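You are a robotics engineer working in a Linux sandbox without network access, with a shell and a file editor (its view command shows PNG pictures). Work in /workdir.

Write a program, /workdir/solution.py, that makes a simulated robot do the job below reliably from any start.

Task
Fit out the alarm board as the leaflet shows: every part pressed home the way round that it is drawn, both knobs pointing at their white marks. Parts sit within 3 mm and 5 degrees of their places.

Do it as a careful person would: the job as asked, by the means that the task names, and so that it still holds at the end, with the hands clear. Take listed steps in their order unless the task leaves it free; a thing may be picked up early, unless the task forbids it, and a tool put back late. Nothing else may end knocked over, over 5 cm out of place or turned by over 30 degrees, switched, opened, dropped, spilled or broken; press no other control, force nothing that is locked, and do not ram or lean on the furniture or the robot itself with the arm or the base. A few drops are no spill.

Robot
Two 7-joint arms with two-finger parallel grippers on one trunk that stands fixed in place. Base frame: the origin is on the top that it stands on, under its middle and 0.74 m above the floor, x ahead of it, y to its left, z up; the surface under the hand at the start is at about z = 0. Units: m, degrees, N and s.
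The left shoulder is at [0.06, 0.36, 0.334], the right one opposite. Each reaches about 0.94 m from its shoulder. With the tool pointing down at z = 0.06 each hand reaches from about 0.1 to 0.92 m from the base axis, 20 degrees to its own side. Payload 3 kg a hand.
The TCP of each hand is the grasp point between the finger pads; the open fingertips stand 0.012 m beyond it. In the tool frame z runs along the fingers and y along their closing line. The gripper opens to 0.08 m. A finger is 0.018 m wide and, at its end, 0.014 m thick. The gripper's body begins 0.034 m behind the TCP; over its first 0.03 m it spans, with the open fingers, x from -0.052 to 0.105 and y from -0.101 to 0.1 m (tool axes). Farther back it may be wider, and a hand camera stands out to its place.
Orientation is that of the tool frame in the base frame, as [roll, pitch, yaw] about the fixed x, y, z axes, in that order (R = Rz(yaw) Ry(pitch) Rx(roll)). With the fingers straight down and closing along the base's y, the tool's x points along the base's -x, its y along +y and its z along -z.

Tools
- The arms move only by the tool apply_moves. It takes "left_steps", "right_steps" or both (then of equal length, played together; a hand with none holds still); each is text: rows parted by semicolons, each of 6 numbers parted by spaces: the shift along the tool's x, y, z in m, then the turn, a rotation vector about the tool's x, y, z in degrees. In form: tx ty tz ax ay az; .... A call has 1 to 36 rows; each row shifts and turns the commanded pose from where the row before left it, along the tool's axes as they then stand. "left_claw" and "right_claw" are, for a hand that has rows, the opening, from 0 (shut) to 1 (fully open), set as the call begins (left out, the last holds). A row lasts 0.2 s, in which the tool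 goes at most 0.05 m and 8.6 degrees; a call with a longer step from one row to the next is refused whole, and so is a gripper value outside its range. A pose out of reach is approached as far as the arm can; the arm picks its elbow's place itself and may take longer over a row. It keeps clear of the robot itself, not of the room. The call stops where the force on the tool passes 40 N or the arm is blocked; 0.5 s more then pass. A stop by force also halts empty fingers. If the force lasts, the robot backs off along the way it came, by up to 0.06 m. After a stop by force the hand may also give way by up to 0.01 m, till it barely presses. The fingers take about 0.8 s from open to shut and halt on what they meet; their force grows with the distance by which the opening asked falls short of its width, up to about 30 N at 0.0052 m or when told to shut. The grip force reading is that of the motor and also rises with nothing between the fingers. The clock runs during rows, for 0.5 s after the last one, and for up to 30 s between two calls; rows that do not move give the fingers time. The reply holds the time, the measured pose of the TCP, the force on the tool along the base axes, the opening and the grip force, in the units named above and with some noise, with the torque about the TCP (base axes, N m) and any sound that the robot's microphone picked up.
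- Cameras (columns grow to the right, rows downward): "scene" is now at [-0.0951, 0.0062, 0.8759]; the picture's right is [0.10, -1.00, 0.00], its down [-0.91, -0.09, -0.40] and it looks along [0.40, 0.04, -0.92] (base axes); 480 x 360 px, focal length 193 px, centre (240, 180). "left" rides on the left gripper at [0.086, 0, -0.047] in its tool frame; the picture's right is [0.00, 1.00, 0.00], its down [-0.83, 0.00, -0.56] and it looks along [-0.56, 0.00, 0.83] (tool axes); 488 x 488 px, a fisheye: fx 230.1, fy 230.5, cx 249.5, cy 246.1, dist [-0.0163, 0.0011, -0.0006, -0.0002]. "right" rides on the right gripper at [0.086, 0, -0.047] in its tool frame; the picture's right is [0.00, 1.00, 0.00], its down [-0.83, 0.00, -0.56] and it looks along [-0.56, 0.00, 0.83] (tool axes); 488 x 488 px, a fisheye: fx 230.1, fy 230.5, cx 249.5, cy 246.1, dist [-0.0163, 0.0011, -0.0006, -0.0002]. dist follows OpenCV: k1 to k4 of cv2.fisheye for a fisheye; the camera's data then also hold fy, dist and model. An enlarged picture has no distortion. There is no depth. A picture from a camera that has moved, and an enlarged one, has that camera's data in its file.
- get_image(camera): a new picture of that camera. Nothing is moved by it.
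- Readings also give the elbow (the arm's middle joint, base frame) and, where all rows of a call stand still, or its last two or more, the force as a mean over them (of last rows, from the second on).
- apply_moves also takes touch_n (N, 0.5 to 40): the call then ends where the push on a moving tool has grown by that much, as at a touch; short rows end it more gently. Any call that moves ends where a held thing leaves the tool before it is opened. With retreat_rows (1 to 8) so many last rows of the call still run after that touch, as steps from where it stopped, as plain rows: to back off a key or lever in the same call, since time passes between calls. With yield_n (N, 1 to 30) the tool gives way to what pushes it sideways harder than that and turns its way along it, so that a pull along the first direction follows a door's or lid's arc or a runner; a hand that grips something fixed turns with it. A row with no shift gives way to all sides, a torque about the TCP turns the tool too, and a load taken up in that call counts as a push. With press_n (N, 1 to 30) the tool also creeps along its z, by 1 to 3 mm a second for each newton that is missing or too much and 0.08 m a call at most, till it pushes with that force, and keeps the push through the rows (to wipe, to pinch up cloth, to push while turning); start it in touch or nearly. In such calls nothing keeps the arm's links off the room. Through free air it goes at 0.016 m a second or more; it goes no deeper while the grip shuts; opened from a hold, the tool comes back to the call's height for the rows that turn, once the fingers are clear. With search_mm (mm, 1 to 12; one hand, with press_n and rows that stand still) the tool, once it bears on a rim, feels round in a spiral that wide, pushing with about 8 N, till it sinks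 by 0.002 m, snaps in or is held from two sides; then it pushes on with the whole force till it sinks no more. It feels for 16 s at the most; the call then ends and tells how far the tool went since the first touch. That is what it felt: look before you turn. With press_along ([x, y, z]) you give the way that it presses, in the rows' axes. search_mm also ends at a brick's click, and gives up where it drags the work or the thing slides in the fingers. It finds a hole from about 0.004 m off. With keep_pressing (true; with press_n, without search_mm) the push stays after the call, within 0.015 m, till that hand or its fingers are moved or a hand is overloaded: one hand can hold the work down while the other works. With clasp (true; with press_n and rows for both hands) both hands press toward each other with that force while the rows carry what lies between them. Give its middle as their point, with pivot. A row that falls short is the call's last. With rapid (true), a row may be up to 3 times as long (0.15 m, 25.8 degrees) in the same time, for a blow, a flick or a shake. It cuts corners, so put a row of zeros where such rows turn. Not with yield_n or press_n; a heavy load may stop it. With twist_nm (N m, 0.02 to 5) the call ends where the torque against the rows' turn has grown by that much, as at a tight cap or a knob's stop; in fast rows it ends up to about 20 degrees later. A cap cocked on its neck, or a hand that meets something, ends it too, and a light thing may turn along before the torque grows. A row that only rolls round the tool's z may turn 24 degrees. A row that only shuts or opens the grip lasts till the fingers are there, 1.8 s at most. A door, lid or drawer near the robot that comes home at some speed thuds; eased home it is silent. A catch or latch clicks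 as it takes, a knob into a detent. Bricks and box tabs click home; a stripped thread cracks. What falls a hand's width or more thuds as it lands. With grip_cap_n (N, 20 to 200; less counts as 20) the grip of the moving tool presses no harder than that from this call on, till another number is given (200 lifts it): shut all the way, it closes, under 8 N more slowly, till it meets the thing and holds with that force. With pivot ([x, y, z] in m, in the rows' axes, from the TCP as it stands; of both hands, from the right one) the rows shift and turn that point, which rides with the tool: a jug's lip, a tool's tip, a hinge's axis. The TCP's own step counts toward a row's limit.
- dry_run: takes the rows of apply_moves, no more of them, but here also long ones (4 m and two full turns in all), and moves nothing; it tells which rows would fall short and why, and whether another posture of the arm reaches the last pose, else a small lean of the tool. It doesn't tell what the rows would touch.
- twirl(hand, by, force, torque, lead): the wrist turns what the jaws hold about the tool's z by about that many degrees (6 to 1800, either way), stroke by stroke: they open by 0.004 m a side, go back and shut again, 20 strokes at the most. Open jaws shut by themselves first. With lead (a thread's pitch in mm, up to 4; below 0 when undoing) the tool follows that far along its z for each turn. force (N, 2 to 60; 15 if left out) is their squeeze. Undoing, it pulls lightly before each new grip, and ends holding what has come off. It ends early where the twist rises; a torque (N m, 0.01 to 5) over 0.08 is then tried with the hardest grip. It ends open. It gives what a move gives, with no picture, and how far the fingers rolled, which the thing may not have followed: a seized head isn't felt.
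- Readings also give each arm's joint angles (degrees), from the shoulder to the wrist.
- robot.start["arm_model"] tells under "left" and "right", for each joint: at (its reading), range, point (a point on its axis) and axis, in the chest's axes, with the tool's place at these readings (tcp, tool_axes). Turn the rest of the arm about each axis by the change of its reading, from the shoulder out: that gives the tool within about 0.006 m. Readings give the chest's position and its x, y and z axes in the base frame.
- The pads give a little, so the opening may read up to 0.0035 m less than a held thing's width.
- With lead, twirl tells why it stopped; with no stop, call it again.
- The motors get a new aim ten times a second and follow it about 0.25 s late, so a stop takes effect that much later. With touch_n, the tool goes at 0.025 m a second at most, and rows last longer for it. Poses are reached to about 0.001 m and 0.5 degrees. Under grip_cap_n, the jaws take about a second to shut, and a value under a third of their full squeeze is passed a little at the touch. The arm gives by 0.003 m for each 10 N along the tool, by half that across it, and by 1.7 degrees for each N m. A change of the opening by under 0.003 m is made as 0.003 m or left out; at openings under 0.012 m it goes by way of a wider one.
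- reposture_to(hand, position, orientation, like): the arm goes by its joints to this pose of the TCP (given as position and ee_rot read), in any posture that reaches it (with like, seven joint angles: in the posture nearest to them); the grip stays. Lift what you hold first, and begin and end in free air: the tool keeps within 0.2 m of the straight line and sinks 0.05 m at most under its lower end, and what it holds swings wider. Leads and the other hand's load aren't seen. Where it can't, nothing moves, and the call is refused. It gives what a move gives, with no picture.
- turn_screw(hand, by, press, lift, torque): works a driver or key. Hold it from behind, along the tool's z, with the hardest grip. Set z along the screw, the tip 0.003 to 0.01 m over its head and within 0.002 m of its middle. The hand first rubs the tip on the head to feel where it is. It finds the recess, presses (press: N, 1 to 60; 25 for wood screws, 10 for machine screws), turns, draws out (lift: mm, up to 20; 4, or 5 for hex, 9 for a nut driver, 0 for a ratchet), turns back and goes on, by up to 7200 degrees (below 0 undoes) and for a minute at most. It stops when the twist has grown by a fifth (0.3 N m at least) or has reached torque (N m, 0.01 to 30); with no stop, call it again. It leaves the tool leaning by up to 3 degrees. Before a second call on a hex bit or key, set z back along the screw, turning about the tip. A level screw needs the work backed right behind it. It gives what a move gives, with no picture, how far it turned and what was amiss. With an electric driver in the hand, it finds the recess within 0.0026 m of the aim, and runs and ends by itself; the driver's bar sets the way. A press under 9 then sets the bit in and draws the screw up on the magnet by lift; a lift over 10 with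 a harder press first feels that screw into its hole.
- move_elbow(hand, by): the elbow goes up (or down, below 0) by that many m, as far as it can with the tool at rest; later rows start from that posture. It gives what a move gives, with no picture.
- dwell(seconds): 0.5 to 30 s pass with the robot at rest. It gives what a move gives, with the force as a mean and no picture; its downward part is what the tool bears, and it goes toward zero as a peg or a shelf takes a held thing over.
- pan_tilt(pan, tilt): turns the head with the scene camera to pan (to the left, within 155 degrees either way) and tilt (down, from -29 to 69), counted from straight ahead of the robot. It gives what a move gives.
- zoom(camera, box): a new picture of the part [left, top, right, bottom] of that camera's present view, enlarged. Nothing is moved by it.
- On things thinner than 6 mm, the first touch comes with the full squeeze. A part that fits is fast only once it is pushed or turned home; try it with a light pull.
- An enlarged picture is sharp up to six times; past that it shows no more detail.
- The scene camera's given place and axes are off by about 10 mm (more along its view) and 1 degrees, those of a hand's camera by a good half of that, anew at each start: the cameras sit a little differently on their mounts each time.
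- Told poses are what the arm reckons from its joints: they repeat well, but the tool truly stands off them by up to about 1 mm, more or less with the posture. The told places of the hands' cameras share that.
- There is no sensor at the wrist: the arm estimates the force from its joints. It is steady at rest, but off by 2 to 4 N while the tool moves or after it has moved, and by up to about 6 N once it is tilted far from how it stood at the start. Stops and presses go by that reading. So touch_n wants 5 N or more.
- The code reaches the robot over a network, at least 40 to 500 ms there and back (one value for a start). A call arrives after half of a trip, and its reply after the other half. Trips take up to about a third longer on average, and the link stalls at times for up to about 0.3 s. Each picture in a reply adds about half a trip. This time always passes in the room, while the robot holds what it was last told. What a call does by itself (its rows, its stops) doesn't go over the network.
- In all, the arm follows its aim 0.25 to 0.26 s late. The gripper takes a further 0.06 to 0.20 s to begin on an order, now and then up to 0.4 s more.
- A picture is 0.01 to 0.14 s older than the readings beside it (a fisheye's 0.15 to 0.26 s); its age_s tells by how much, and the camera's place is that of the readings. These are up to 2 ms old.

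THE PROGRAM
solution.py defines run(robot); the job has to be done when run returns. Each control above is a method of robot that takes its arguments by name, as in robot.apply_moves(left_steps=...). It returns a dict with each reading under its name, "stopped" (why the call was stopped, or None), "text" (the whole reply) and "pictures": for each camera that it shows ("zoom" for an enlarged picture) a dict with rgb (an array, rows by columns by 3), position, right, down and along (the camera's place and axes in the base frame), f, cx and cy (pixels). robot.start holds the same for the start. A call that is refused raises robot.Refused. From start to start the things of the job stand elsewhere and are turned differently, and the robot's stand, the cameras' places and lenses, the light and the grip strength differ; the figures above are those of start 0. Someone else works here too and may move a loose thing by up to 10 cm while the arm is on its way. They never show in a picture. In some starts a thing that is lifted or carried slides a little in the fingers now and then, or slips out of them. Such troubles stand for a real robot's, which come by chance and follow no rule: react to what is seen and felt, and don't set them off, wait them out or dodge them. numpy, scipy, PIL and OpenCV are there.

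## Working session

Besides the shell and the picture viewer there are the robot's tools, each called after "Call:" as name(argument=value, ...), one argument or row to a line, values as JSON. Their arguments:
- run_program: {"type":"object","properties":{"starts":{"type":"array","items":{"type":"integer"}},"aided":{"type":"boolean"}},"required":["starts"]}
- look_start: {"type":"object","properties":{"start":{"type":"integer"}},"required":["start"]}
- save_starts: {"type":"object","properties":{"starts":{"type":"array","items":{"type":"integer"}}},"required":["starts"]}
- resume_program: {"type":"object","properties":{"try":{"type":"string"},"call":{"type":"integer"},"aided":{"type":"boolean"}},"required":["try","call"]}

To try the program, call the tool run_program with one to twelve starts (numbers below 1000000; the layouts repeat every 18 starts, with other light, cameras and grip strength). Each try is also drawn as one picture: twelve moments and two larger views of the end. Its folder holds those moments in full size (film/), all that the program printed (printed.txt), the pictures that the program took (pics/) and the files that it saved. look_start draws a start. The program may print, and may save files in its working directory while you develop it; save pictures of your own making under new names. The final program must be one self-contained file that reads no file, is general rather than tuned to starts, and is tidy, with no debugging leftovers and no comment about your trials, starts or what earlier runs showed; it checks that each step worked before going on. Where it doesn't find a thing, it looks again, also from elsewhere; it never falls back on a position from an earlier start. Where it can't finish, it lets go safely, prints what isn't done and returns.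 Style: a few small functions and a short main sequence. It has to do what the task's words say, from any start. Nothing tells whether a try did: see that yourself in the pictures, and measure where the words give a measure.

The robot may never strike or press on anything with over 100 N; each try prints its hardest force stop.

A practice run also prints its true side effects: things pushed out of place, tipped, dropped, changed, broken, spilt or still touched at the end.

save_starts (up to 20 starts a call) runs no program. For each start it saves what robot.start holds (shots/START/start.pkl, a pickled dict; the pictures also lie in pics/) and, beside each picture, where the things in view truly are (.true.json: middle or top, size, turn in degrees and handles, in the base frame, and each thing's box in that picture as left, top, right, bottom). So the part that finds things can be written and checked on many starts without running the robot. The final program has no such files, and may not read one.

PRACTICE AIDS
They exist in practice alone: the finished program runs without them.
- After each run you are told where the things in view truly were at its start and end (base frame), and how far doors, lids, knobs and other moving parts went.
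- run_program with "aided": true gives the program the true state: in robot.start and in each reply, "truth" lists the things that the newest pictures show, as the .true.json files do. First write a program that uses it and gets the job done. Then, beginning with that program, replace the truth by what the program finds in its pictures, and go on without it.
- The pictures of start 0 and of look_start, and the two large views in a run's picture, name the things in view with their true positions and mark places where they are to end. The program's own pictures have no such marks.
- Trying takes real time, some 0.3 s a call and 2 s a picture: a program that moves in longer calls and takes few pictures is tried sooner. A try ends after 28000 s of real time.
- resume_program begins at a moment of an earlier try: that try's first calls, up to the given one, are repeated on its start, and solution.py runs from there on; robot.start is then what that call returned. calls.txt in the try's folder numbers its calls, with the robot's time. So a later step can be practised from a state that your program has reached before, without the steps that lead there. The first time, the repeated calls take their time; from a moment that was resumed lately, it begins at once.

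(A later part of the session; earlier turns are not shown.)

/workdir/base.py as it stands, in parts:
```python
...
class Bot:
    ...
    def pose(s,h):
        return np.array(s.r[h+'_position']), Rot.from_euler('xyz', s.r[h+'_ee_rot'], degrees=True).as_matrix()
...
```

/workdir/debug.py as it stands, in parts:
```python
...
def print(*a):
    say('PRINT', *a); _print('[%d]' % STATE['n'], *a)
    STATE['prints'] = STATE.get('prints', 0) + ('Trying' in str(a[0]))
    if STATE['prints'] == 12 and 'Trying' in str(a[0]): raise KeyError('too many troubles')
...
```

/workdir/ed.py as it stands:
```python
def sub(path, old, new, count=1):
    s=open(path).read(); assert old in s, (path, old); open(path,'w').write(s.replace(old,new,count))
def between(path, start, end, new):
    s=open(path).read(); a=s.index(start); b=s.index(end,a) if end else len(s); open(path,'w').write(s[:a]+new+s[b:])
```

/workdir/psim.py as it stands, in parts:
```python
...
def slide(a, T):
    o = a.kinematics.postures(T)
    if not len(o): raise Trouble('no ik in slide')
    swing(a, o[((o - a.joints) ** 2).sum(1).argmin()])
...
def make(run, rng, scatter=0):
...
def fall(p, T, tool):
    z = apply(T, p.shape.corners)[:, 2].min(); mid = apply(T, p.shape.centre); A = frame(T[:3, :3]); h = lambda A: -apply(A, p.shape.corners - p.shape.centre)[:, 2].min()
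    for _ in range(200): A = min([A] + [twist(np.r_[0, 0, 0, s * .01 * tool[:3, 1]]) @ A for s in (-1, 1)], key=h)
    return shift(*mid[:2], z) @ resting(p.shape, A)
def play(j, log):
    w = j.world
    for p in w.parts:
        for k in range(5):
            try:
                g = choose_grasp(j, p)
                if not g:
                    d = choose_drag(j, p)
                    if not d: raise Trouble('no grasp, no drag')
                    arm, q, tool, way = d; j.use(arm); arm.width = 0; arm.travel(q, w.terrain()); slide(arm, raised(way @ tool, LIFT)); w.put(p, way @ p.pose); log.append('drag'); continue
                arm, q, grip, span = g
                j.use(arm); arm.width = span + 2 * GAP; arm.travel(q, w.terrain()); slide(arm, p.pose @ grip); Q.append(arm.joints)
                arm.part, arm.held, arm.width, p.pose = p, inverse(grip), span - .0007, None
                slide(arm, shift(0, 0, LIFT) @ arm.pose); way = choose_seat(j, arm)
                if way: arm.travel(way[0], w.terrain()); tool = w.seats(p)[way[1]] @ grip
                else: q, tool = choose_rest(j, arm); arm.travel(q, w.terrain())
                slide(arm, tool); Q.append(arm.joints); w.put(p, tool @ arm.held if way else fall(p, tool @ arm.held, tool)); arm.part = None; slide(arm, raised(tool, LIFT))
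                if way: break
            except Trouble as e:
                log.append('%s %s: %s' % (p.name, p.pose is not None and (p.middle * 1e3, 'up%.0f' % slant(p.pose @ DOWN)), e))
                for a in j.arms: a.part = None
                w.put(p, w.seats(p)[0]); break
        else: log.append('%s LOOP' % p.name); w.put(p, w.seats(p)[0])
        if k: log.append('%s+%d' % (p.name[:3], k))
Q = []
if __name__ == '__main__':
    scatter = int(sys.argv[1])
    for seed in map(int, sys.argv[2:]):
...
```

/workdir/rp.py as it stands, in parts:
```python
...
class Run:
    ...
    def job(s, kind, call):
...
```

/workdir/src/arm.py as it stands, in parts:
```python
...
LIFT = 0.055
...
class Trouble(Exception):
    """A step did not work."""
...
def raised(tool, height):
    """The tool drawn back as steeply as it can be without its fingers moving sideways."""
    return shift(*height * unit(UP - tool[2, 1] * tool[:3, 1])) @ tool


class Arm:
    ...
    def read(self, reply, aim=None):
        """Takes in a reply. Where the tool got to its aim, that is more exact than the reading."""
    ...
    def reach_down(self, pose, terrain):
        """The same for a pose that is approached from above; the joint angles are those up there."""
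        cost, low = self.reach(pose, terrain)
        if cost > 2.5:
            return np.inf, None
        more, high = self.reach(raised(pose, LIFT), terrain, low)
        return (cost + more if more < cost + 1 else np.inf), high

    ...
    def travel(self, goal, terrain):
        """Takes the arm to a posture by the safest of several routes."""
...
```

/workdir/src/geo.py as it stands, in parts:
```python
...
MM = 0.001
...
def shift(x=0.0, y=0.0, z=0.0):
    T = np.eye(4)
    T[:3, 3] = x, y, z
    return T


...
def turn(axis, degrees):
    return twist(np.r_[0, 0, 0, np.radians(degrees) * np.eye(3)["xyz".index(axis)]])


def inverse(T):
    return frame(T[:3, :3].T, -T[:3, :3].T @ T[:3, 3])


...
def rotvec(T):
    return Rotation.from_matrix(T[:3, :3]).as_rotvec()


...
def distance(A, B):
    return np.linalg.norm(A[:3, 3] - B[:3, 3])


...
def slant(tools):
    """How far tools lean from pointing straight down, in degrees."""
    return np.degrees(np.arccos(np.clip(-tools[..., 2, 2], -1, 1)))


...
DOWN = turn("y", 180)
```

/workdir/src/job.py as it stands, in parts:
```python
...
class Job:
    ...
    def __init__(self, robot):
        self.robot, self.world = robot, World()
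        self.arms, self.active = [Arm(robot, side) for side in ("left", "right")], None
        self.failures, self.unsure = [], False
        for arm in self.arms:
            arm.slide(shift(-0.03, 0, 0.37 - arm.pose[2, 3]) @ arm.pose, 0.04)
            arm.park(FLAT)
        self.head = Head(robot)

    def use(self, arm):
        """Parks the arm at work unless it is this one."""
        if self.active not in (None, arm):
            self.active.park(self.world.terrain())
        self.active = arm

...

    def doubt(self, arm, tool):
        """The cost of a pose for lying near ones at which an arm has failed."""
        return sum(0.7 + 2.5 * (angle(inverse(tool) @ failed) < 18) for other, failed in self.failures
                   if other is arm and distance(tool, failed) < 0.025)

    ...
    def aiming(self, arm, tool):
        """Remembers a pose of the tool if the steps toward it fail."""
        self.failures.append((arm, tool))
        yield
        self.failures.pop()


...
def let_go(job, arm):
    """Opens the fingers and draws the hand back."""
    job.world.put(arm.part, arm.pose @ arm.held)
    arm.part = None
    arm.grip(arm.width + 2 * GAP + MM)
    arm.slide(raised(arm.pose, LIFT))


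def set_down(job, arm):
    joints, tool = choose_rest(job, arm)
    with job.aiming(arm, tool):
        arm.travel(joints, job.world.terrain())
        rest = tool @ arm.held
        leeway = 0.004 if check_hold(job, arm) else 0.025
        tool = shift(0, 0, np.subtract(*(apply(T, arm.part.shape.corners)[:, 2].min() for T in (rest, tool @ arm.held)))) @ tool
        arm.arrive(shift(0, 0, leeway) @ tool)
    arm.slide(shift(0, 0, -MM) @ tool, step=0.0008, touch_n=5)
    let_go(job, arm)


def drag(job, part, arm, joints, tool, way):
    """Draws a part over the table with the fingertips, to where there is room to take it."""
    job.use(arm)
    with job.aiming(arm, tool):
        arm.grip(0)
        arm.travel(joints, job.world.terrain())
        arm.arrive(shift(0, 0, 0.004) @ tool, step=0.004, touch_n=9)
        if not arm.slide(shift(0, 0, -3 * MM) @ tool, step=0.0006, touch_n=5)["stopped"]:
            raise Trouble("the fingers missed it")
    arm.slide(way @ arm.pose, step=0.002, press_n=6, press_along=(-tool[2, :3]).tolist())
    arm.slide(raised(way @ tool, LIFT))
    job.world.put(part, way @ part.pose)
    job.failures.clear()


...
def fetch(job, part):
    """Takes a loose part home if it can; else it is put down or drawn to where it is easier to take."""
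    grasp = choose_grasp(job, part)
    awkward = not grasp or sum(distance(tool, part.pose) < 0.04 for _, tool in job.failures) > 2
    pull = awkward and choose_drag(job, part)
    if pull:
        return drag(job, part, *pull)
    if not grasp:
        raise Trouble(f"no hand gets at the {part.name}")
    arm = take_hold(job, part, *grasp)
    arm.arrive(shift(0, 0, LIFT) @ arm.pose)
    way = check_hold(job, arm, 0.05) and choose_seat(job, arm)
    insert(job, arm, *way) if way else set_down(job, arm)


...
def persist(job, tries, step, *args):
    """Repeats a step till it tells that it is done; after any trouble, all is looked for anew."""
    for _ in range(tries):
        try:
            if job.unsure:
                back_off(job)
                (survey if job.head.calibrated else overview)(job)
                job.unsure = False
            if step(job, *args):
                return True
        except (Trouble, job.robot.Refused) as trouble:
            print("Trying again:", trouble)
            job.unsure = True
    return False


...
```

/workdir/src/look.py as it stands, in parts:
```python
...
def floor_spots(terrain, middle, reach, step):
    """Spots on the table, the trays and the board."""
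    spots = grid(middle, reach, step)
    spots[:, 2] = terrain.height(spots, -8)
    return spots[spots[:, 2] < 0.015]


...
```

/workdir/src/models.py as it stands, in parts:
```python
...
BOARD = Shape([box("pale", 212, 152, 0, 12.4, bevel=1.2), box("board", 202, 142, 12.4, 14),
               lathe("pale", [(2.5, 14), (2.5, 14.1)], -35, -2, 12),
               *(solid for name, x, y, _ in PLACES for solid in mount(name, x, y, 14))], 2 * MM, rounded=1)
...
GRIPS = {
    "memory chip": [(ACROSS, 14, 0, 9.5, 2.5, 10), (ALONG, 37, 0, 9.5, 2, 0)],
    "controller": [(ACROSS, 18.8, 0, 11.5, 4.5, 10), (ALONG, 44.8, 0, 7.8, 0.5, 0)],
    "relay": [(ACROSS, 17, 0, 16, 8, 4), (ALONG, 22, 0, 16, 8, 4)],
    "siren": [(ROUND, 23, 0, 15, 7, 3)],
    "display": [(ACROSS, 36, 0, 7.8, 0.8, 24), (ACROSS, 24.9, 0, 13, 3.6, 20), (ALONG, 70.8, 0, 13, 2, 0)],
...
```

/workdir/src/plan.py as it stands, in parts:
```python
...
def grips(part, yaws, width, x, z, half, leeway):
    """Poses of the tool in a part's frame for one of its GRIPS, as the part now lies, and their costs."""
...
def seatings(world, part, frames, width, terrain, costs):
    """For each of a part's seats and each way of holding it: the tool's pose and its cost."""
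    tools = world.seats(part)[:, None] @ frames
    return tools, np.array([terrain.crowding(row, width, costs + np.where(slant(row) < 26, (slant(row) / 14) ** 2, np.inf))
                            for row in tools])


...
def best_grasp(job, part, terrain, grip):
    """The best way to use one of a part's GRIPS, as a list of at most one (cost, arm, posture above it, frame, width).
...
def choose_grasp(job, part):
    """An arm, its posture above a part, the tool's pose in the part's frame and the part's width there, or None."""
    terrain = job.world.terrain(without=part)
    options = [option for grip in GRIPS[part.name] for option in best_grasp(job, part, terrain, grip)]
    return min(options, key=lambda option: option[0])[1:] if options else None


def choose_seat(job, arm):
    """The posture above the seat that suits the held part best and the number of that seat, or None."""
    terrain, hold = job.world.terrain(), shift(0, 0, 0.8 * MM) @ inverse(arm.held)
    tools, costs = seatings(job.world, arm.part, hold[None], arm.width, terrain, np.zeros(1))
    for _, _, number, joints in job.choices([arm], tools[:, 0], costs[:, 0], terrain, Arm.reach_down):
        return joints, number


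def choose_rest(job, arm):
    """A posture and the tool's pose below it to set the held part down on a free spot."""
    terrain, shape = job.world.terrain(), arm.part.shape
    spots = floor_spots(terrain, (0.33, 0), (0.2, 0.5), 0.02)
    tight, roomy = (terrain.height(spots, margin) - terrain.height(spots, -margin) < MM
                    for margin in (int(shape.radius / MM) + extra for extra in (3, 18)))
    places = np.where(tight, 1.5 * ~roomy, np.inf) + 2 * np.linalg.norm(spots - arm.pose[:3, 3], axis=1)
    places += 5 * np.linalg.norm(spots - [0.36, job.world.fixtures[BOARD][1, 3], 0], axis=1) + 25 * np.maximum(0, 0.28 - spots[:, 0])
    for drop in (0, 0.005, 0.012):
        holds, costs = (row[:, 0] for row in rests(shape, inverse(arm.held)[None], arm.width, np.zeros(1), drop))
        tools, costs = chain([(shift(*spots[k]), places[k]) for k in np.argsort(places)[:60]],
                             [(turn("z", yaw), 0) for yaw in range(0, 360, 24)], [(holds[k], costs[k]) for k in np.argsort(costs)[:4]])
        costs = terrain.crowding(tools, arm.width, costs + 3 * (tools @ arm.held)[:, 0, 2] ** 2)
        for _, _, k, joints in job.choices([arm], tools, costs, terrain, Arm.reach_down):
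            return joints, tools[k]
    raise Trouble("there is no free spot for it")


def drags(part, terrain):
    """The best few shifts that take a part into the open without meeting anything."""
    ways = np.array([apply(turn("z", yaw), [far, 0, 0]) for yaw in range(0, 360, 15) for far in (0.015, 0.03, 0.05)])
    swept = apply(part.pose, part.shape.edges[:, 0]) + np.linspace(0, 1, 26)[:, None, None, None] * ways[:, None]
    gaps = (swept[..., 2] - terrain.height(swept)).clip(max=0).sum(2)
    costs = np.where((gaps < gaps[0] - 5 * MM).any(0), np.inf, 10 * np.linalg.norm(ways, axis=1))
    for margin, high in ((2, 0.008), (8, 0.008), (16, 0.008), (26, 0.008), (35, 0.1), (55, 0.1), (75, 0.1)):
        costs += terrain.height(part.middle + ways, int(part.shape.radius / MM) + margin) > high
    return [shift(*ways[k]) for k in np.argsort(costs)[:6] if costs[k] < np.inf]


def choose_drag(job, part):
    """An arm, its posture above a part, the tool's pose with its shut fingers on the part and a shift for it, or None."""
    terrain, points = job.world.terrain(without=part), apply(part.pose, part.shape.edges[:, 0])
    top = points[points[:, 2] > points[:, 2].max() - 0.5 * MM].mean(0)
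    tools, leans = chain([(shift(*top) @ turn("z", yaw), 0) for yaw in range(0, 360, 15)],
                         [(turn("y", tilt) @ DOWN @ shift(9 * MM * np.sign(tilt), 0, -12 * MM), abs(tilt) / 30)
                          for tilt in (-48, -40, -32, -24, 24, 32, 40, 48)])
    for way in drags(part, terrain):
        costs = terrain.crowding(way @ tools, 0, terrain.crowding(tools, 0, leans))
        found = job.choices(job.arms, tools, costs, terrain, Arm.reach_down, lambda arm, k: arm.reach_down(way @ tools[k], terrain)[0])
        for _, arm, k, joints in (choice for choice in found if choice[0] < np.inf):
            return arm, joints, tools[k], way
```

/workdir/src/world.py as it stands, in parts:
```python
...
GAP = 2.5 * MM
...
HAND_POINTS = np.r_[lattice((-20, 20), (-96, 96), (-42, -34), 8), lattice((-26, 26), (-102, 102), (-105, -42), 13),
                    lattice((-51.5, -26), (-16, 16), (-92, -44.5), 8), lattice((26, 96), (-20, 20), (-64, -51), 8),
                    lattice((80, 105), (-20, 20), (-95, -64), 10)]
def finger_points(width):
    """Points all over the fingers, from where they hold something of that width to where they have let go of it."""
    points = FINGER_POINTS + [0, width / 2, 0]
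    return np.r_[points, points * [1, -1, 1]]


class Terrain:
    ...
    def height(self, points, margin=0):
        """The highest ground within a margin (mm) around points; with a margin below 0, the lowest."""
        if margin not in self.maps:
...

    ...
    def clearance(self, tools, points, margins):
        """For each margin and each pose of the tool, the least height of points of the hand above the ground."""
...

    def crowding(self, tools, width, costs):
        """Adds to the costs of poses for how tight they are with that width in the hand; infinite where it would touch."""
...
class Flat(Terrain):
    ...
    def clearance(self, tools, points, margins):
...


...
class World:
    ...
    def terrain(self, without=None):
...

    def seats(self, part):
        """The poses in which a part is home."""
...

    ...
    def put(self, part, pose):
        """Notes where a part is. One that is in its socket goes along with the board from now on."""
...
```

```bash
cd /workdir; cat > t26.py <<'E'
import psim, sys
from psim import *
import job as J
def trace(name):
    f = getattr(psim, name)
    def g(j, x):
        r = f(j, x); p = x if isinstance(x, Part) else x.part
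        if p.name.startswith(sys.argv[4]):
            if name == 'choose_grasp': print(p.name, p.middle * 1e3, 'up', p.pose[2, :3] * 100, 'yaw', np.degrees(np.arctan2(p.pose[1, 0], p.pose[0, 0])).round(), r and (r[0].side, 'slant %.0f' % slant(p.pose @ r[2]), 'inpart %.0f' % slant(r[2]), r[3] * 1e3), 'board', np.degrees(rotvec(j.world.fixtures[BOARD])), j.world.fixtures[BOARD][:3, 3] * 1e3)
            if name == 'choose_rest': print('   rest', r[1][:3, 3] * 1e3, 'slant %.0f' % slant(r[1]), 'up %.0f' % slant(r[1] @ x.held @ DOWN))
            if name == 'choose_drag': print('   drag', r and r[3][:3, 3] * 1e3)
        return r
    setattr(psim, name, g)
for n in ('choose_grasp', 'choose_rest', 'choose_drag'): trace(n)
run = '009_start' + sys.argv[3]; rng = np.random.default_rng([int(sys.argv[2]), int(run[9:])]); j = make(run, rng, int(sys.argv[1])); log = []
allparts = j.world.parts; last = max(k for k, p in enumerate(allparts) if p.name.startswith(sys.argv[4]))
class L(list):
    def __iter__(s): 
        import inspect
        return iter(allparts[:last + 1]) if inspect.stack(0)[1].function == 'play' else iter(allparts)
j.world.parts = L(allparts); play(j, log); print(log)
E
(python3 t26.py 4 5 15 con > tmp/a.txt; python3 t26.py 4 5 15 rel >> tmp/a.txt ) & python3 t26.py 4 5 11 smo; python3 t26.py 4 5 12 smo; wait; cat tmp/a.txt
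```

```text
smoke sensor [ 316. -314.   17.] up [  0.   0. 100.] yaw -133.0 ('left', 'slant 8', 'inpart 8', 33.0) board [  0.   0. -90.] [316. -69.   0.]
   rest [449. -79.  16.] slant 8 up 0
smoke sensor [450. -80.  12.] up [  0.  -0. 100.] yaw -120.0 ('left', 'slant 8', 'inpart 8', 33.0) board [  0.   0. -90.] [316. -69.   0.]
   rest [449. -79.  16.] slant 8 up 0
smoke sensor [450. -80.  12.] up [  0.  -0. 100.] yaw -120.0 ('left', 'slant 8', 'inpart 8', 33.0) board [  0.   0. -90.] [316. -69.   0.]
   rest [449. -79.  16.] slant 8 up 0
smoke sensor [450. -80.  12.] up [  0.  -0. 100.] yaw -120.0 ('left', 'slant 8', 'inpart 8', 33.0) board [  0.   0. -90.] [316. -69.   0.]
   rest [449. -79.  16.] slant 8 up 0
smoke sensor [450. -80.  12.] up [  0.  -0. 100.] yaw -120.0 ('left', 'slant 8', 'inpart 8', 33.0) board [  0.   0. -90.] [316. -69.   0.]
   rest [449. -79.  16.] slant 8 up 0
['rel+1', 'smoke sensor LOOP', 'smo+4']
smoke sensor [258. -76.  11.] up [   0. -100.    0.] yaw 82.0 None board [  0.   0. -10.] [260.  20.   0.]
   drag [ -8. -13.   0.]
smoke sensor [250. -89.  11.] up [   0. -100.    0.] yaw 82.0 None board [  0.   0. -10.] [260.  20.   0.]
   drag [-15.   0.   0.]
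smoke sensor [235. -89.  11.] up [   0. -100.    0.] yaw 82.0 None board [  0.   0. -10.] [260.  20.   0.]
   drag [15.  0.  0.]
smoke sensor [250. -89.  11.] up [   0. -100.    0.] yaw 82.0 None board [  0.   0. -10.] [260.  20.   0.]
   drag [-15.   0.   0.]
smoke sensor [235. -89.  11.] up [   0. -100.    0.] yaw 82.0 None board [  0.   0. -10.] [260.  20.   0.]
   drag [15.  0.  0.]
['rel+1', 'drag', 'drag', 'drag', 'drag', 'drag', 'smoke sensor LOOP', 'smo+4']
controller [223. 303.  13.] up [  0.   0. 100.] yaw -99.0 ('right', 'slant 4', 'inpart 4', 44.8) board [  0.   0. -12.] [252.  -4.   0.]
   rest [410. -20.  14.] slant 0 up 4
controller [410. -20.   8.] up [ -0.  -0. 100.] yaw 96.0 ('right', 'slant 0', 'inpart 0', 44.8) board [  0.   0. -12.] [252.  -4.   0.]
   rest [ 390. -120.   15.] slant 0 up 0
controller [ 390. -120.    8.] up [  0.   0. 100.] yaw 96.0 ('right', 'slant 0', 'inpart 0', 44.8) board [  0.   0. -12.] [252.  -4.   0.]
   rest [ 390. -120.   15.] slant 0 up 0
controller [ 390. -120.    8.] up [  0.   0. 100.] yaw 96.0 ('right', 'slant 0', 'inpart 0', 44.8) board [  0.   0. -12.] [252.  -4.   0.]
   rest [ 390. -120.   15.] slant 0 up 0
controller [ 390. -120.    8.] up [  0.   0. 100.] yaw 96.0 ('right', 'slant 0', 'inpart 0', 44.8) board [  0.   0. -12.] [252.  -4.   0.]
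   rest [ 390. -120.   15.] slant 0 up 0
['controller LOOP', 'con+4']
relay [406. 262.  14.] up [   0. -100.    0.] yaw 173.0 ('right', 'slant 10', 'inpart 100', 22.0) board [  0.   0. -12.] [252.  -4.   0.]
   rest [470. 259.  24.] slant 12 up 88
relay [470. 260.   9.] up [  -0. -100.    0.] yaw 168.0 ('right', 'slant 10', 'inpart 100', 22.0) board [  0.   0. -12.] [252.  -4.   0.]
   rest [470. 258.  20.] slant 12 up 88
relay [470. 260.   9.] up [  -0. -100.    0.] yaw 168.0 ('right', 'slant 10', 'inpart 100', 22.0) board [  0.   0. -12.] [252.  -4.   0.]
   rest [470. 258.  20.] slant 12 up 88
relay [470. 260.   9.] up [  -0. -100.    0.] yaw 168.0 ('right', 'slant 10', 'inpart 100', 22.0) board [  0.   0. -12.] [252.  -4.   0.]
   rest [470. 258.  20.] slant 12 up 88
relay [470. 260.   9.] up [  -0. -100.    0.] yaw 168.0 ('right', 'slant 10', 'inpart 100', 22.0) board [  0.   0. -12.] [252.  -4.   0.]
   rest [470. 258.  20.] slant 12 up 88
['controller LOOP', 'con+4', 'relay LOOP', 'rel+4']
```

```bash
cd /workdir; cat > t27.py <<'E'
import psim, sys
from psim import *
import plan
np.set_printoptions(precision=1)
name = sys.argv[4]; count = [0]
f = psim.choose_grasp
def g(j, p):
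    if p.name.startswith(name):
        count[0] += 1
        if count[0] == 2:
            ter = j.world.terrain(without=p)
            for grip in GRIPS[p.name]:
                frames, costs = grips(p, *grip); w = grip[1] * MM
                costs = ter.crowding(p.pose @ frames, w, costs); frames, costs = frames[costs < np.inf], costs[costs < np.inf]
                if not len(frames): print(grip[1], 'none'); continue
                homes, homing = seatings(j.world, p, frames, w, ter, costs)
                ok = np.argsort(homing.min(0))[:200]; ok = ok[homing.min(0)[ok] < np.inf]
                print(grip[1], len(frames), 'seatable', len(ok), homing.min(), [(a.side, sum(a.reach_down(homes[0, k], ter)[0] < np.inf for k in ok), sum(a.reach_down(p.pose @ frames[k], ter)[0] < np.inf for k in ok)) for a in j.arms], [(b[0], b[1].side) for b in best_grasp(j, p, ter, grip)])
            print([(q.name[:3], q.middle * 1e3) for q in j.world.parts if q.plugged is None])
            im = np.uint8(np.clip(ter.maps[0][250:950, 500:1700] / .03, 0, 1) * 255)[::-1, ::-1]; cv2.imwrite('tmp/o%s.png' % sys.argv[3], im)
            sys.exit()
    return f(j, p)
psim.choose_grasp = g
run = '009_start' + sys.argv[3]; rng = np.random.default_rng([int(sys.argv[2]), int(run[9:])]); j = make(run, rng, int(sys.argv[1])); play(j, [])
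E
python3 t27.py 4 5 15 con > tmp/a.txt & python3 t27.py 4 5 11 smo; wait; cat tmp/a.txt; python3 -c "
import cv2, numpy as np
cv2.imwrite('tmp/o.png', np.vstack([cv2.imread('tmp/o11.png'), cv2.imread('tmp/o15.png')])[::2,::2].repeat(1,0))"
```

```text
22 34 seatable 0 inf [('left', 0, 0), ('right', 0, 0)] [(np.float64(16.138298610392), 'left')]
33 73 seatable 30 3.899863945578228 [('left', np.int64(30), np.int64(30)), ('right', np.int64(30), np.int64(30))] [(np.float64(5.131460553897496), 'left')]
20 none
[('smo', array([450. , -80. ,  11.8])), ('mot', array([ 441.7, -223.4,   18.8])), ('ter', array([ 377., -320.,   13.])), ('kno', array([144.2, 114.2,   8.1])), ('kno', array([211. , 208. ,  13.1])), ('red', array([ 290.6, -304. ,   11. ])), ('yel', array([ 283., -402.,   11.])), ('gre', array([ 285., -255.,   11.]))]
18.8 none
44.8 65 seatable 0 inf [('left', 0, 0), ('right', 0, 0)] [(np.float64(10.766009645177526), 'right')]
[('con', array([410. , -20. ,   8.1])), ('rel', array([406. , 262. ,  13.5])), ('sir', array([ 348.3, -202.7,   16.5])), ('dis', array([359. , 212. ,  14.3])), ('smo', array([ 320. , -271. ,   16.8])), ('mot', array([ 246.1, -104.4,   13.8])), ('ter', array([ 318., -184.,   13.])), ('kno', array([201. , 254. ,  13.1])), ('kno', array([168. , 156. ,  13.1])), ('red', array([ 277.2, -236.3,   11. ])), ('yel', array([ 234., -258.,   11.])), ('gre', array([ 207., -347.,   11.]))]
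```

View /workdir/tmp/o.png

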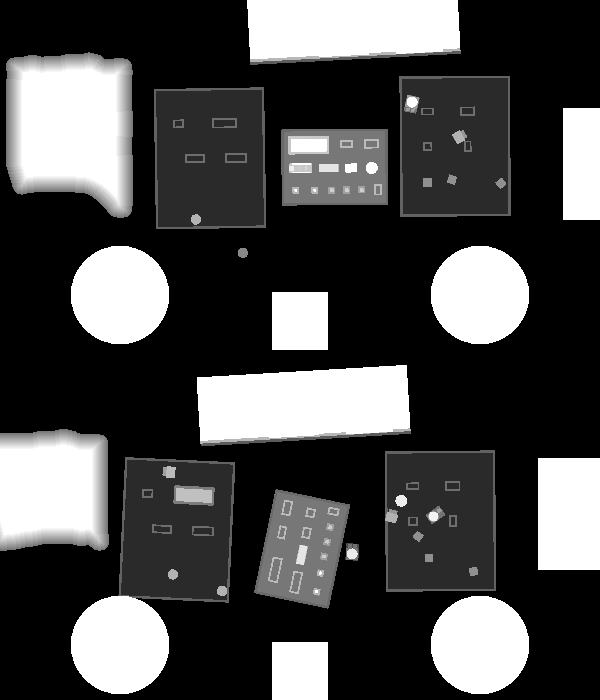

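```bash
cd /workdir; cat > t28.py <<'E'
import psim, sys
from psim import *
np.set_printoptions(precision=1)
rng = np.random.default_rng([5, 15]); j = make('009_start15', rng, 4); w = j.world
w.put(w.parts[0], w.seats(w.parts[0])[0]); p = w.parts[1]; p.pose = shift(.41, -.02, 0) @ turn('z', 96); ter = w.terrain(without=p)
frames, costs = grips(p, *GRIPS[p.name][0]); print(len(frames), (costs < np.inf).sum()); T = (p.pose @ frames)[costs < np.inf]
print(ter.clearance(T, finger_points(.0188), (1,)).max() * 1e3, ter.clearance(T, HAND_POINTS, (5,)).max() * 1e3, ter.height(np.array([[x, -.02, 0] for x in np.arange(.35, .47, .01)])) * 1e3)
w.put(p, w.seats(p)[0]); p = w.parts[2]; print(p.middle*1e3)
arm, q, grip, span = choose_grasp(j, p); arm.part, arm.held, arm.width, arm.pose = p, inverse(grip), span, p.pose @ grip; p.pose = None
ter = w.terrain(); shape = p.shape
spots = floor_spots(ter, (0.33, 0), (0.2, 0.5), 0.02)
tight, roomy = (ter.height(spots, m) - ter.height(spots, -m) < MM for m in (int(shape.radius / MM) + e for e in (3, 18)))
print(len(spots), tight.sum(), roomy.sum(), (spots[roomy] * 1e3).round().astype(int).tolist()[-60:])
E
python3 t28.py
```

```text
1960 1960
13.599999 -28.855703 [14.  0.  0.  0.  0.  0.  0.  0.  0.  0.  0.  0.]
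[406.  262.   13.5]
938 310 145 [[490, -420, 0], [490, -400, 0], [490, -380, 0], [490, -360, 0], [490, -340, 0], [490, -320, 0], [490, -300, 0], [490, -280, 0], [490, -260, 0], [490, 240, 0], [490, 260, 0], [490, 280, 0], [490, 300, 0], [490, 320, 0], [490, 340, 0], [510, -500, 0], [510, -480, 0], [510, -460, 0], [510, -440, 0], [510, -420, 0], [510, -400, 0], [510, -380, 0], [510, -360, 0], [510, -340, 0], [510, -320, 0], [510, -300, 0], [510, -280, 0], [510, -260, 0], [510, 240, 0], [510, 260, 0], [510, 280, 0], [510, 300, 0], [510, 320, 0], [510, 340, 0], [530, -500, 0], [530, -480, 0], [530, -460, 0], [530, -440, 0], [530, -420, 0], [530, -400, 0], [530, -380, 0], [530, -360, 0], [530, -340, 0], [530, -320, 0], [530, -300, 0], [530, -280, 0], [530, -260, 0], [530, 260, 0], [530, 280, 0], [530, 300, 0], [530, 320, 0], [530, 340, 0], [530, 360, 0], [530, 380, 0], [530, 400, 0], [530, 420, 0], [530, 440, 0], [530, 460, 0], [530, 480, 0], [530, 500, 0]]
```

```bash
cd /workdir; python3 - <<'E'
from ed import *
import re
p='src/plan.py'
sub(p,'''    places = np.where(tight, 1.5 * ~roomy, np.inf) + 2 * np.linalg.norm(spots - arm.pose[:3, 3], axis=1)
''','''    places = np.where(tight, 1.5 * ~roomy, np.inf) + 2 * (terrain.height(spots, 112) > 0.05) + 2 * job.visits(spots, 0.05)
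    places += 2 * np.linalg.norm(spots - arm.pose[:3, 3], axis=1)
''')
sub(p,'hold[None], arm.width, terrain','hold[None], arm.width + 0.7 * MM, terrain')
sub(p,'def drags(part, terrain):','def drags(job, part, terrain):')
sub(p,'in drags(part, terrain)','in drags(job, part, terrain)')
sub(p,'for far in (0.015, 0.03, 0.05)]','for far in (0.015, 0.03, 0.05, 0.07)]')
sub(p,'np.inf, 10 * np.linalg.norm(ways, axis=1))','np.inf, 10 * np.linalg.norm(ways, axis=1))\n    costs += 2 * job.visits(part.middle + ways, 0.035)')
sub(p,'np.linspace(0, 1, 26)','np.linspace(0, 1, 36)')
p='src/job.py'
s=open(p).read().replace('self.failures','self.setbacks'); open(p,'w').write(s)
sub(p,'''    def doubt(self''','''    def visits(self, spots, radius):
        """How many setbacks there have been within a radius of spots."""
        return sum(np.linalg.norm((spots - tool[:3, 3])[..., :2], axis=-1) < radius for _, tool in self.setbacks)

    def doubt(self''')
sub(p,'sum(distance(tool, part.pose) < 0.04 for _, tool in job.failures) > 2','job.visits(part.middle, 0.03) > 3')
sub(p,'    job.failures.clear()\n','    job.setbacks.append((arm, tool))\n')
sub(p,'''    arm.slide(shift(0, 0, -MM) @ tool, step=0.0008, touch_n=5)
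    let_go(job, arm)
''','''    arm.slide(shift(0, 0, -MM) @ tool, step=0.0008, touch_n=5)
    let_go(job, arm)
    job.setbacks.append((arm, tool))
''')
sub(p,'''    for _ in range(tries):
        try:''','''    job.setbacks = []
    for _ in range(tries):
        try:''')
for f in ('rp.py','psim.py'):
    s=open(f).read().replace('.failures','.setbacks'); open(f,'w').write(s)
between('psim.py','def play(j, log):','Q = []','''def play(j, log):
    w = j.world
    for p in w.parts:
        j.setbacks = []; steps = ''
        for k in range(8):
            try:
                g = choose_grasp(j, p); d = (not g or j.visits(p.middle, .03) > 3) and choose_drag(j, p)
                if d:
                    arm, q, tool, way = d; j.use(arm); arm.width = 0; j.setbacks.append((arm, tool)); arm.travel(q, w.terrain()); slide(arm, raised(way @ tool, LIFT)); w.put(p, way @ p.pose); steps += 'D'; continue
                if not g: raise Trouble('no grasp, no drag')
                arm, q, grip, span = g
                j.use(arm); arm.width = span + 2 * GAP
                with j.aiming(arm, p.pose @ grip): arm.travel(q, w.terrain()); slide(arm, p.pose @ grip); Q.append(arm.joints)
                arm.part, arm.held, arm.width, p.pose = p, inverse(grip), span - .0007, None
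                slide(arm, shift(0, 0, LIFT) @ arm.pose); way = choose_seat(j, arm)
                if way: arm.travel(way[0], w.terrain()); tool = w.seats(p)[way[1]] @ grip
                else: q, tool = choose_rest(j, arm); arm.travel(q, w.terrain()); j.setbacks.append((arm, tool))
                slide(arm, tool); Q.append(arm.joints); w.put(p, tool @ arm.held if way else fall(p, tool @ arm.held, tool)); arm.part = None; slide(arm, raised(tool, LIFT))
                if way: break
                steps += 'R'
            except Trouble as e:
                steps += '[%s %s]' % (p.pose is not None and (p.middle * 1e3, 'up%.0f' % slant(p.pose @ DOWN)), e)
                for a in j.arms: a.part = None
                if p.pose is None or 'no grasp' in str(e): w.put(p, w.seats(p)[0]); break
        else: steps += ' LOOP'; w.put(p, w.seats(p)[0])
        if steps: log.append('%s:%s' % (p.name[:3], steps))
''')
E
./build.sh debug.py; (python3 psim.py 4 5 6 > tmp/p1.txt &); (python3 psim.py 5 7 8 > tmp/p2.txt &) ; sleep 575; cat tmp/p1.txt tmp/p2.txt
```

```text
1716 solution.py
5 start2 69s rel:R; ter:R
5 start3 57s rel:R; ter:R; kno:[(([132., 273.,   8.]), 'up0') no grasp, no drag]
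5 start6 67s rel:RR; ter:R; red:R
5 start8 72s rel:R; yel:R
5 start9 69s rel:R; ter:R
5 start11 74s rel:R; ter:R
5 start12 72s rel:R; smo:DDRR; yel:D
5 start15 71s con:R; rel:RR; ter:R; kno:R
7 start2 77s rel:R; ter:R; red:DR
7 start3 64s rel:RR; ter:R
7 start6 72s rel:RR; ter:R; kno:R; red:R
7 start8 76s rel:R; red:R; yel:R
7 start9 65s rel:R; ter:R
7 start11 81s con:R; rel:R; mot:R; ter:R
7 start12 55s rel:R; smo:RR; yel:D
7 start15 65s rel:R; ter:R; kno:R
```

Call:
run_program(
  starts=[3,4,5,6,7,8],
  aided=true,
)

```text
start 3: the program ran to its end; ended at 1099 s after 757 calls; force stops 2, the hardest at 40 N; side effects: none; picture: runs/021_start3/film.png
truly, at the start (base frame, m): alarm board middle [0.334, 0.016, 0.016], turned -81.0 degrees; memory chip middle [0.294, 0.362, 0.011], turned -68.0 degrees; controller module middle [0.339, 0.28, 0.014], turned -126.0 degrees; blue relay middle [0.521, 0.294, 0.009], turned 137.0 degrees; round siren middle [0.357, -0.141, 0.017], turned 22.0 degrees; display module middle [0.428, 0.208, 0.014], turned -124.0 degrees; motion sensor middle [0.425, -0.175, 0.02], turned -90.0 degrees; smoke sensor middle [0.396, -0.226, 0.017], turned -95.0 degrees; green terminal block middle [0.327, -0.254, 0.013], turned 18.0 degrees; red key top middle [0.281, -0.27, 0.011], turned 162.0 degrees; green key top middle [0.285, -0.175, 0.011], turned -90.0 degrees; alarm leaflet middle [0.631, 0.002, 0.133], turned -90.0 degrees; grey parts tray middle [0.355, -0.23, 0.007], turned -90.0 degrees; beige parts tray middle [0.355, 0.29, 0.007], turned -90.0 degrees; orange t-shirt middle [0.374, 0.567, 0.007], its own corners (two of the hem, then the upper outer ends) [[0.237, 0.434, 0.011], [0.512,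 0.434, 0.011], [0.422, 0.542, 0.005], [0.327, 0.544, 0.005]], the middle of its top edge [0.375, 0.455, 0.006], 44% lying open; yellow duster middle [0.328, -0.493, 0.016], its own corners [[0.415, -0.451, 0.001], [0.434, -0.531, 0.013], [0.223, -0.504, 0.001], [0.283, -0.421, 0.002]], 30% lying open
truly, at the end (base frame, m): alarm board middle [0.333, 0.011, 0.016], turned -82.0 degrees; memory chip middle [0.329, 0.022, 0.021], turned -82.0 degrees; controller module middle [0.322, 0.078, 0.023], turned -82.0 degrees; blue relay middle [0.336, -0.022, 0.027], turned 98.0 degrees; round siren middle [0.341, -0.063, 0.027], turned -82.0 degrees; display module middle [0.369, 0.068, 0.023], turned -82.0 degrees; motion sensor middle [0.382, -0.007, 0.029], turned -82.0 degrees; smoke sensor middle [0.389, -0.056, 0.027], turned -82.0 degrees; green terminal block middle [0.299, -0.081, 0.027], turned -82.0 degrees; pointer knob middle [0.277, 0.082, 0.029], turned -83.0 degrees; pointer knob middle [0.282, 0.044, 0.029], turned -80.0 degrees; red key top middle [0.287, 0.01, 0.025], turned -172.0 degrees; yellow key top middle [0.291, -0.019, 0.025], turned 98.0 degrees; green key top middle [0.295, -0.049, 0.025], turned -82.0 degrees
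[757] All parts are home.
calls 757 clock 1098.7 real 1107 cpu 211

start 4: the program ran to its end; ended at 1573 s after 834 calls; force stops 3, the hardest at 40 N; side effects: none; picture: runs/021_start4/film.png
truly, at the start (base frame, m): alarm board middle [0.257, 0.02, 0.016], turned -28.0 degrees; memory chip middle [0.458, 0.351, 0.011], turned -108.0 degrees; controller module middle [0.343, 0.362, 0.013], turned -142.0 degrees; blue relay middle [0.306, 0.286, 0.014], turned -135.0 degrees; round siren middle [0.331, -0.181, 0.017], turned 167.0 degrees; display module middle [0.447, 0.217, 0.014], turned -79.0 degrees; motion sensor middle [0.418, -0.093, 0.014], turned 67.0 degrees; smoke sensor middle [0.425, -0.255, 0.018], turned -90.0 degrees; green terminal block middle [0.327, -0.25, 0.013], turned -177.0 degrees; pointer knob middle [0.257, 0.326, 0.013], turned 140.0 degrees; pointer knob middle [0.272, 0.199, 0.013], turned 25.0 degrees; alarm leaflet middle [0.628, 0.074, 0.133], turned -89.0 degrees; beige parts tray middle [0.351, 0.285, 0.007], turned -90.0 degrees; orange t-shirt middle [0.375, 0.566, 0.007], its own corners (two of the hem, then the upper outer ends) [[0.237, 0.434, 0.011], [0.512, 0.433, 0.011], [0.422, 0.542, 0.005], [0.328, 0.544, 0.005]], the middle of its top edge [0.375, 0.455, 0.006], 44% lying open; grey parts tray middle [0.355, -0.23, 0.007], turned -90.0 degrees
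truly, at the end (base frame, m): alarm board middle [0.255, 0.021, 0.016], turned -28.0 degrees; memory chip middle [0.244, 0.025, 0.021], turned -28.0 degrees; controller module middle [0.194, 0.051, 0.023], turned -28.0 degrees; blue relay middle [0.284, 0.004, 0.027], turned 152.0 degrees; round siren middle [0.32, -0.015, 0.027], turned -118.0 degrees; display module middle [0.23, 0.084, 0.023], turned -28.0 degrees; motion sensor middle [0.298, 0.05, 0.029], turned -28.0 degrees; smoke sensor middle [0.342, 0.027, 0.027], turned -28.0 degrees; green terminal block middle [0.31, -0.06, 0.027], turned -28.0 degrees; pointer knob middle [0.165, 0.017, 0.029], turned -27.0 degrees; pointer knob middle [0.199, -0.001, 0.029], turned -29.0 degrees; red key top middle [0.229, -0.017, 0.025], turned 62.0 degrees; yellow key top middle [0.255, -0.031, 0.025], turned 62.0 degrees; green key top middle [0.282, -0.045, 0.025], turned -28.0 degrees
[691] Trying again: it is not where it was
[834] All parts are home.
calls 834 clock 1572.4 real 1367 cpu 246

start 5: the program ran to its end; ended at 1591 s after 1037 calls; force stops 1, the hardest at 40 N; side effects: none; picture: runs/021_start5/film.png
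truly, at the start (base frame, m): alarm board middle [0.319, 0.029, 0.016], turned -109.0 degrees; memory chip middle [0.3, 0.346, 0.011], turned -48.0 degrees; controller module middle [0.383, 0.318, 0.013], turned -91.0 degrees; blue relay middle [0.333, 0.205, 0.014], turned 119.0 degrees; round siren middle [0.334, -0.133, 0.017], turned 14.0 degrees; display module middle [0.425, 0.26, 0.014], turned -90.0 degrees; motion sensor middle [0.413, -0.137, 0.019], turned 83.0 degrees; smoke sensor middle [0.399, -0.231, 0.017], turned -172.0 degrees; green terminal block middle [0.351, -0.2, 0.013], turned -36.0 degrees; green key top middle [0.277, -0.165, 0.011], turned -169.0 degrees; alarm leaflet middle [0.624, 0.07, 0.133], turned -90.0 degrees; beige parts tray middle [0.355, 0.29, 0.007], turned -90.0 degrees; grey parts tray middle [0.355, -0.23, 0.007], turned -90.0 degrees
truly, at the end (base frame, m): alarm board middle [0.321, 0.016, 0.016], turned -110.0 degrees; memory chip middle [0.323, 0.028, 0.022], turned -110.0 degrees; controller module middle [0.342, 0.081, 0.024], turned -110.0 degrees; blue relay middle [0.308, -0.014, 0.027], turned -110.0 degrees; round siren middle [0.294, -0.053, 0.027], turned -21.0 degrees; display module middle [0.38, 0.05, 0.023], turned -109.0 degrees; motion sensor middle [0.356, -0.022, 0.029], turned -110.0 degrees; smoke sensor middle [0.339, -0.069, 0.027], turned -110.0 degrees; green terminal block middle [0.248, -0.049, 0.027], turned -110.0 degrees; pointer knob middle [0.304, 0.105, 0.029], turned -110.0 degrees; pointer knob middle [0.291, 0.07, 0.029], turned -112.0 degrees; red key top middle [0.28, 0.038, 0.025], turned -19.0 degrees; yellow key top middle [0.269, 0.009, 0.025], turned 160.0 degrees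; green key top middle [0.259, -0.019, 0.025], turned 160.0 degrees
[740] Trying again: the fingers missed it
[774] Trying again: the fingers missed it
[1037] All parts are home.
calls 1037 clock 1590.7 real 1460 cpu 283

start 6: the program ran to its end; ended at 1290 s after 780 calls; force stops 3, the hardest at 40 N; side effects: none; picture: runs/021_start6/film.png
truly, at the start (base frame, m): alarm board middle [0.383, 0.089, 0.016], turned 94.0 degrees; memory chip middle [0.318, 0.289, 0.011], turned -111.0 degrees; controller module middle [0.305, 0.406, 0.013], turned -118.0 degrees; blue relay middle [0.563, 0.406, 0.009], turned 125.0 degrees; round siren middle [0.33, -0.15, 0.017], turned -68.0 degrees; display module middle [0.425, 0.31, 0.014], turned -90.0 degrees; motion sensor middle [0.397, -0.128, 0.019], turned 93.0 degrees; smoke sensor middle [0.425, -0.205, 0.018], turned -90.0 degrees; green terminal block middle [0.381, -0.208, 0.013], turned 164.0 degrees; pointer knob middle [0.253, 0.351, 0.013], turned 140.0 degrees; yellow key top middle [0.248, -0.275, 0.011], turned 71.0 degrees; green key top middle [0.23, -0.184, 0.011], turned -113.0 degrees; alarm leaflet middle [0.6, 0.099, 0.133], turned -89.0 degrees; grey parts tray middle [0.355, -0.18, 0.007], turned -90.0 degrees; beige parts tray middle [0.355, 0.34, 0.007], turned -90.0 degrees; orange t-shirt middle [0.374, 0.617, 0.007], its own corners (two of the hem, then the upper outer ends) [[0.237, 0.484, 0.011], [0.512, 0.484, 0.011], [0.422, 0.592, 0.005], [0.327, 0.594, 0.005]], the middle of its top edge [0.375, 0.505, 0.006], 44% lying open
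truly, at the end (base frame, m): alarm board middle [0.378, 0.086, 0.016], turned 96.0 degrees; memory chip middle [0.381, 0.074, 0.021], turned 97.0 degrees; controller module middle [0.387, 0.019, 0.023], turned 96.0 degrees; blue relay middle [0.376, 0.119, 0.027], turned -84.0 degrees; round siren middle [0.372, 0.16, 0.027], turned 6.0 degrees; display module middle [0.34, 0.03, 0.023], turned 96.0 degrees; motion sensor middle [0.33, 0.105, 0.029], turned 96.0 degrees; smoke sensor middle [0.325, 0.155, 0.027], turned 96.0 degrees; green terminal block middle [0.415, 0.177, 0.027], turned 96.0 degrees; pointer knob middle [0.432, 0.013, 0.029], turned 95.0 degrees; pointer knob middle [0.428, 0.051, 0.029], turned 94.0 degrees; red key top middle [0.424, 0.085, 0.025], turned -84.0 degrees; yellow key top middle [0.421, 0.115, 0.025], turned -174.0 degrees; green key top middle [0.418, 0.145, 0.025], turned -174.0 degrees
[780] All parts are home.
calls 780 clock 1289.6 real 1196 cpu 211

start 7: the program ran to its end; ended at 843 s after 373 calls; force stops 0; side effects: al siren is still touched; picture: runs/021_start7/film.png
truly, at the start (base frame, m): alarm board middle [0.261, 0.004, 0.016], turned 180.0 degrees; memory chip middle [0.401, 0.196, 0.011], turned 165.0 degrees; controller module middle [0.466, 0.388, 0.013], turned 4.0 degrees; blue relay middle [0.295, 0.375, 0.014], turned -148.0 degrees; round siren middle [0.326, -0.146, 0.017], turned 146.0 degrees; display module middle [0.388, 0.296, 0.013], turned -114.0 degrees; motion sensor middle [0.436, -0.096, 0.014], turned 56.0 degrees; smoke sensor middle [0.43, -0.227, 0.017], turned 180.0 degrees; green terminal block middle [0.355, -0.255, 0.018], turned -90.0 degrees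; pointer knob middle [0.285, 0.3, 0.013], turned -90.0 degrees; pointer knob middle [0.284, 0.212, 0.013], turned -134.0 degrees; red key top middle [0.28, -0.145, 0.011], turned -150.0 degrees; green key top middle [0.278, -0.316, 0.011], turned -43.0 degrees; alarm leaflet middle [0.61, -0.004, 0.133], turned -88.0 degrees; orange t-shirt middle [0.375, 0.566, 0.007], its own corners (two of the hem, then the upper outer ends) [[0.237, 0.434, 0.011], [0.512, 0.433, 0.011], [0.422, 0.542, 0.005], [0.328, 0.544, 0.005]], the middle of its top edge [0.375, 0.455, 0.006], 44% lying open; beige parts tray middle [0.355, 0.29, 0.007], turned -90.0 degrees
truly, at the end (base frame, m): alarm board middle [0.261, 0.004, 0.016], turned 180.0 degrees; memory chip middle [0.401, 0.196, 0.011], turned 165.0 degrees; controller module middle [0.328, 0.005, 0.023], turned 180.0 degrees; blue relay middle [0.228, 0.006, 0.027], turned 180.0 degrees; round siren middle [0.304, -0.214, 0.072], turned 150.0 degrees; display module middle [0.388, 0.296, 0.013], turned -114.0 degrees; motion sensor middle [0.436, -0.096, 0.014], turned 56.0 degrees; smoke sensor middle [0.43, -0.227, 0.017], turned 180.0 degrees; pointer knob middle [0.285, 0.3, 0.013], turned -90.0 degrees; pointer knob middle [0.284, 0.212, 0.013], turned -135.0 degrees; yellow key top middle [0.166, -0.235, 0.006], turned -11.0 degrees; green key top middle [0.278, -0.316, 0.011], turned -43.0 degrees; grey parts tray middle [0.355, -0.23, 0.007], turned -90.0 degrees; yellow duster middle [0.328, -0.493, 0.016], its own corners [[0.414, -0.452, 0.001], [0.434, -0.532, 0.013], [0.223, -0.504, 0.001], [0.283, -0.422, 0.002]], 30% lying open; alarm leaflet middle [0.61, -0.004, 0.133], turned -88.0 degrees
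[75] Trying again: no camera gets near enough
[85] Trying again: no camera gets near enough
[95] Trying again: no camera gets near enough
[105] Trying again: no camera gets near enough
[115] Trying again: no camera gets near enough
[125] Trying again: no camera gets near enough
[135] Trying again: no camera gets near enough
[145] Trying again: no camera gets near enough
[155] Trying again: no camera gets near enough
[165] Trying again: no camera gets near enough
[336] Trying again: the siren is not where it was
[373] Trying again: the left arm found no way
solution.py", line 1601, in run
    part.done = persist(job, 10, advance, part)
                ~~~~~~~^^^^^^^^^^^^^^^^^^^^^^^^
  File "solution.py", line 1582, in persist
    print("Trying again:", trouble)
    ~~~~~^^^^^^^^^^^^^^^^^^^^^^^^^^
  File "solution.py", line 1620, in print
    if STATE['prints'] == 12 and 'Trying' in str(a[0]): raise KeyError('too many troubles')
                                                        ^^^^^^^^^^^^^^^^^^^^^^^^^^^^^^^^^^^
KeyError: 'too many troubles'

calls 373 clock 842.2 real 1075 cpu 334

start 8: the program ran to its end; ended at 2081 s after 1331 calls; force stops 0; side effects: none; picture: runs/021_start8/film.png
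truly, at the start (base frame, m): alarm board middle [0.357, -0.155, 0.016], turned -100.0 degrees; memory chip middle [0.469, 0.157, 0.011], turned -103.0 degrees; controller module middle [0.383, 0.0, 0.013], turned 178.0 degrees; blue relay middle [0.31, 0.157, 0.014], turned -101.0 degrees; round siren middle [0.348, -0.398, 0.017], turned 96.0 degrees; display module middle [0.421, 0.068, 0.014], turned -91.0 degrees; motion sensor middle [0.389, -0.36, 0.019], turned 103.0 degrees; smoke sensor middle [0.425, -0.455, 0.018], turned -90.0 degrees; green terminal block middle [0.355, -0.455, 0.018], turned -90.0 degrees; pointer knob middle [0.227, 0.162, 0.013], turned 114.0 degrees; pointer knob middle [0.281, 0.046, 0.013], turned -91.0 degrees; red key top middle [0.263, -0.511, 0.011], turned -166.0 degrees; yellow key top middle [0.239, -0.464, 0.011], turned 115.0 degrees; green key top middle [0.223, -0.553, 0.006], turned -167.0 degrees; grey parts tray middle [0.355, -0.43, 0.007], turned -90.0 degrees; alarm leaflet middle [0.633, -0.22, 0.133], turned -90.0 degrees
truly, at the end (base frame, m): alarm board middle [0.352, -0.151, 0.016], turned -99.0 degrees; memory chip middle [0.352, -0.138, 0.021], turned -99.0 degrees; controller module middle [0.361, -0.083, 0.023], turned -99.0 degrees; blue relay middle [0.345, -0.183, 0.027], turned -99.0 degrees; round siren middle [0.339, -0.223, 0.027], turned 171.0 degrees; display module middle [0.404, -0.106, 0.023], turned -99.0 degrees; motion sensor middle [0.394, -0.182, 0.029], turned -99.0 degrees; smoke sensor middle [0.386, -0.231, 0.027], turned -99.0 degrees; green terminal block middle [0.293, -0.228, 0.027], turned -99.0 degrees; pointer knob middle [0.313, -0.104, 0.029], turned -100.0 degrees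; pointer knob middle [0.319, -0.066, 0.029], turned -98.0 degrees; red key top middle [0.375, -0.622, 0.008], turned -162.0 degrees; yellow key top middle [0.239, -0.464, 0.011], turned 115.0 degrees; green key top middle [0.223, -0.553, 0.006], turned -167.0 degrees; beige parts tray middle [0.351, 0.099, 0.007], turned -91.0 degrees; grey parts tray middle [0.355, -0.43, 0.007], turned -90.0 degrees
[166] Trying again: the relay is not where it was
[191] Trying again: the relay is not where it was
[601] Trying again: the right arm was stopped on its way
[626] Trying again: the red key is not where it was
[650] Trying again: the red key is not where it was
[845] Trying again: the red key is not where it was
[870] Trying again: the red key is not where it was
[894] Trying again: the red key is not where it was
[1088] Trying again: the red key is not where it was
[1113] Trying again: the red key is not where it was
[1137] Trying again: the red key is not where it was
[1331] Trying again: the red key is not where it was
solution.py", line 1601, in run
    part.done = persist(job, 10, advance, part)
                ~~~~~~~^^^^^^^^^^^^^^^^^^^^^^^^
  File "solution.py", line 1582, in persist
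    print("Trying again:", trouble)
    ~~~~~^^^^^^^^^^^^^^^^^^^^^^^^^^
  File "solution.py", line 1620, in print
    if STATE['prints'] == 12 and 'Trying' in str(a[0]): raise KeyError('too many troubles')
                                                        ^^^^^^^^^^^^^^^^^^^^^^^^^^^^^^^^^^^
KeyError: 'too many troubles'

calls 1331 clock 2080.9 real 1775 cpu 405
```

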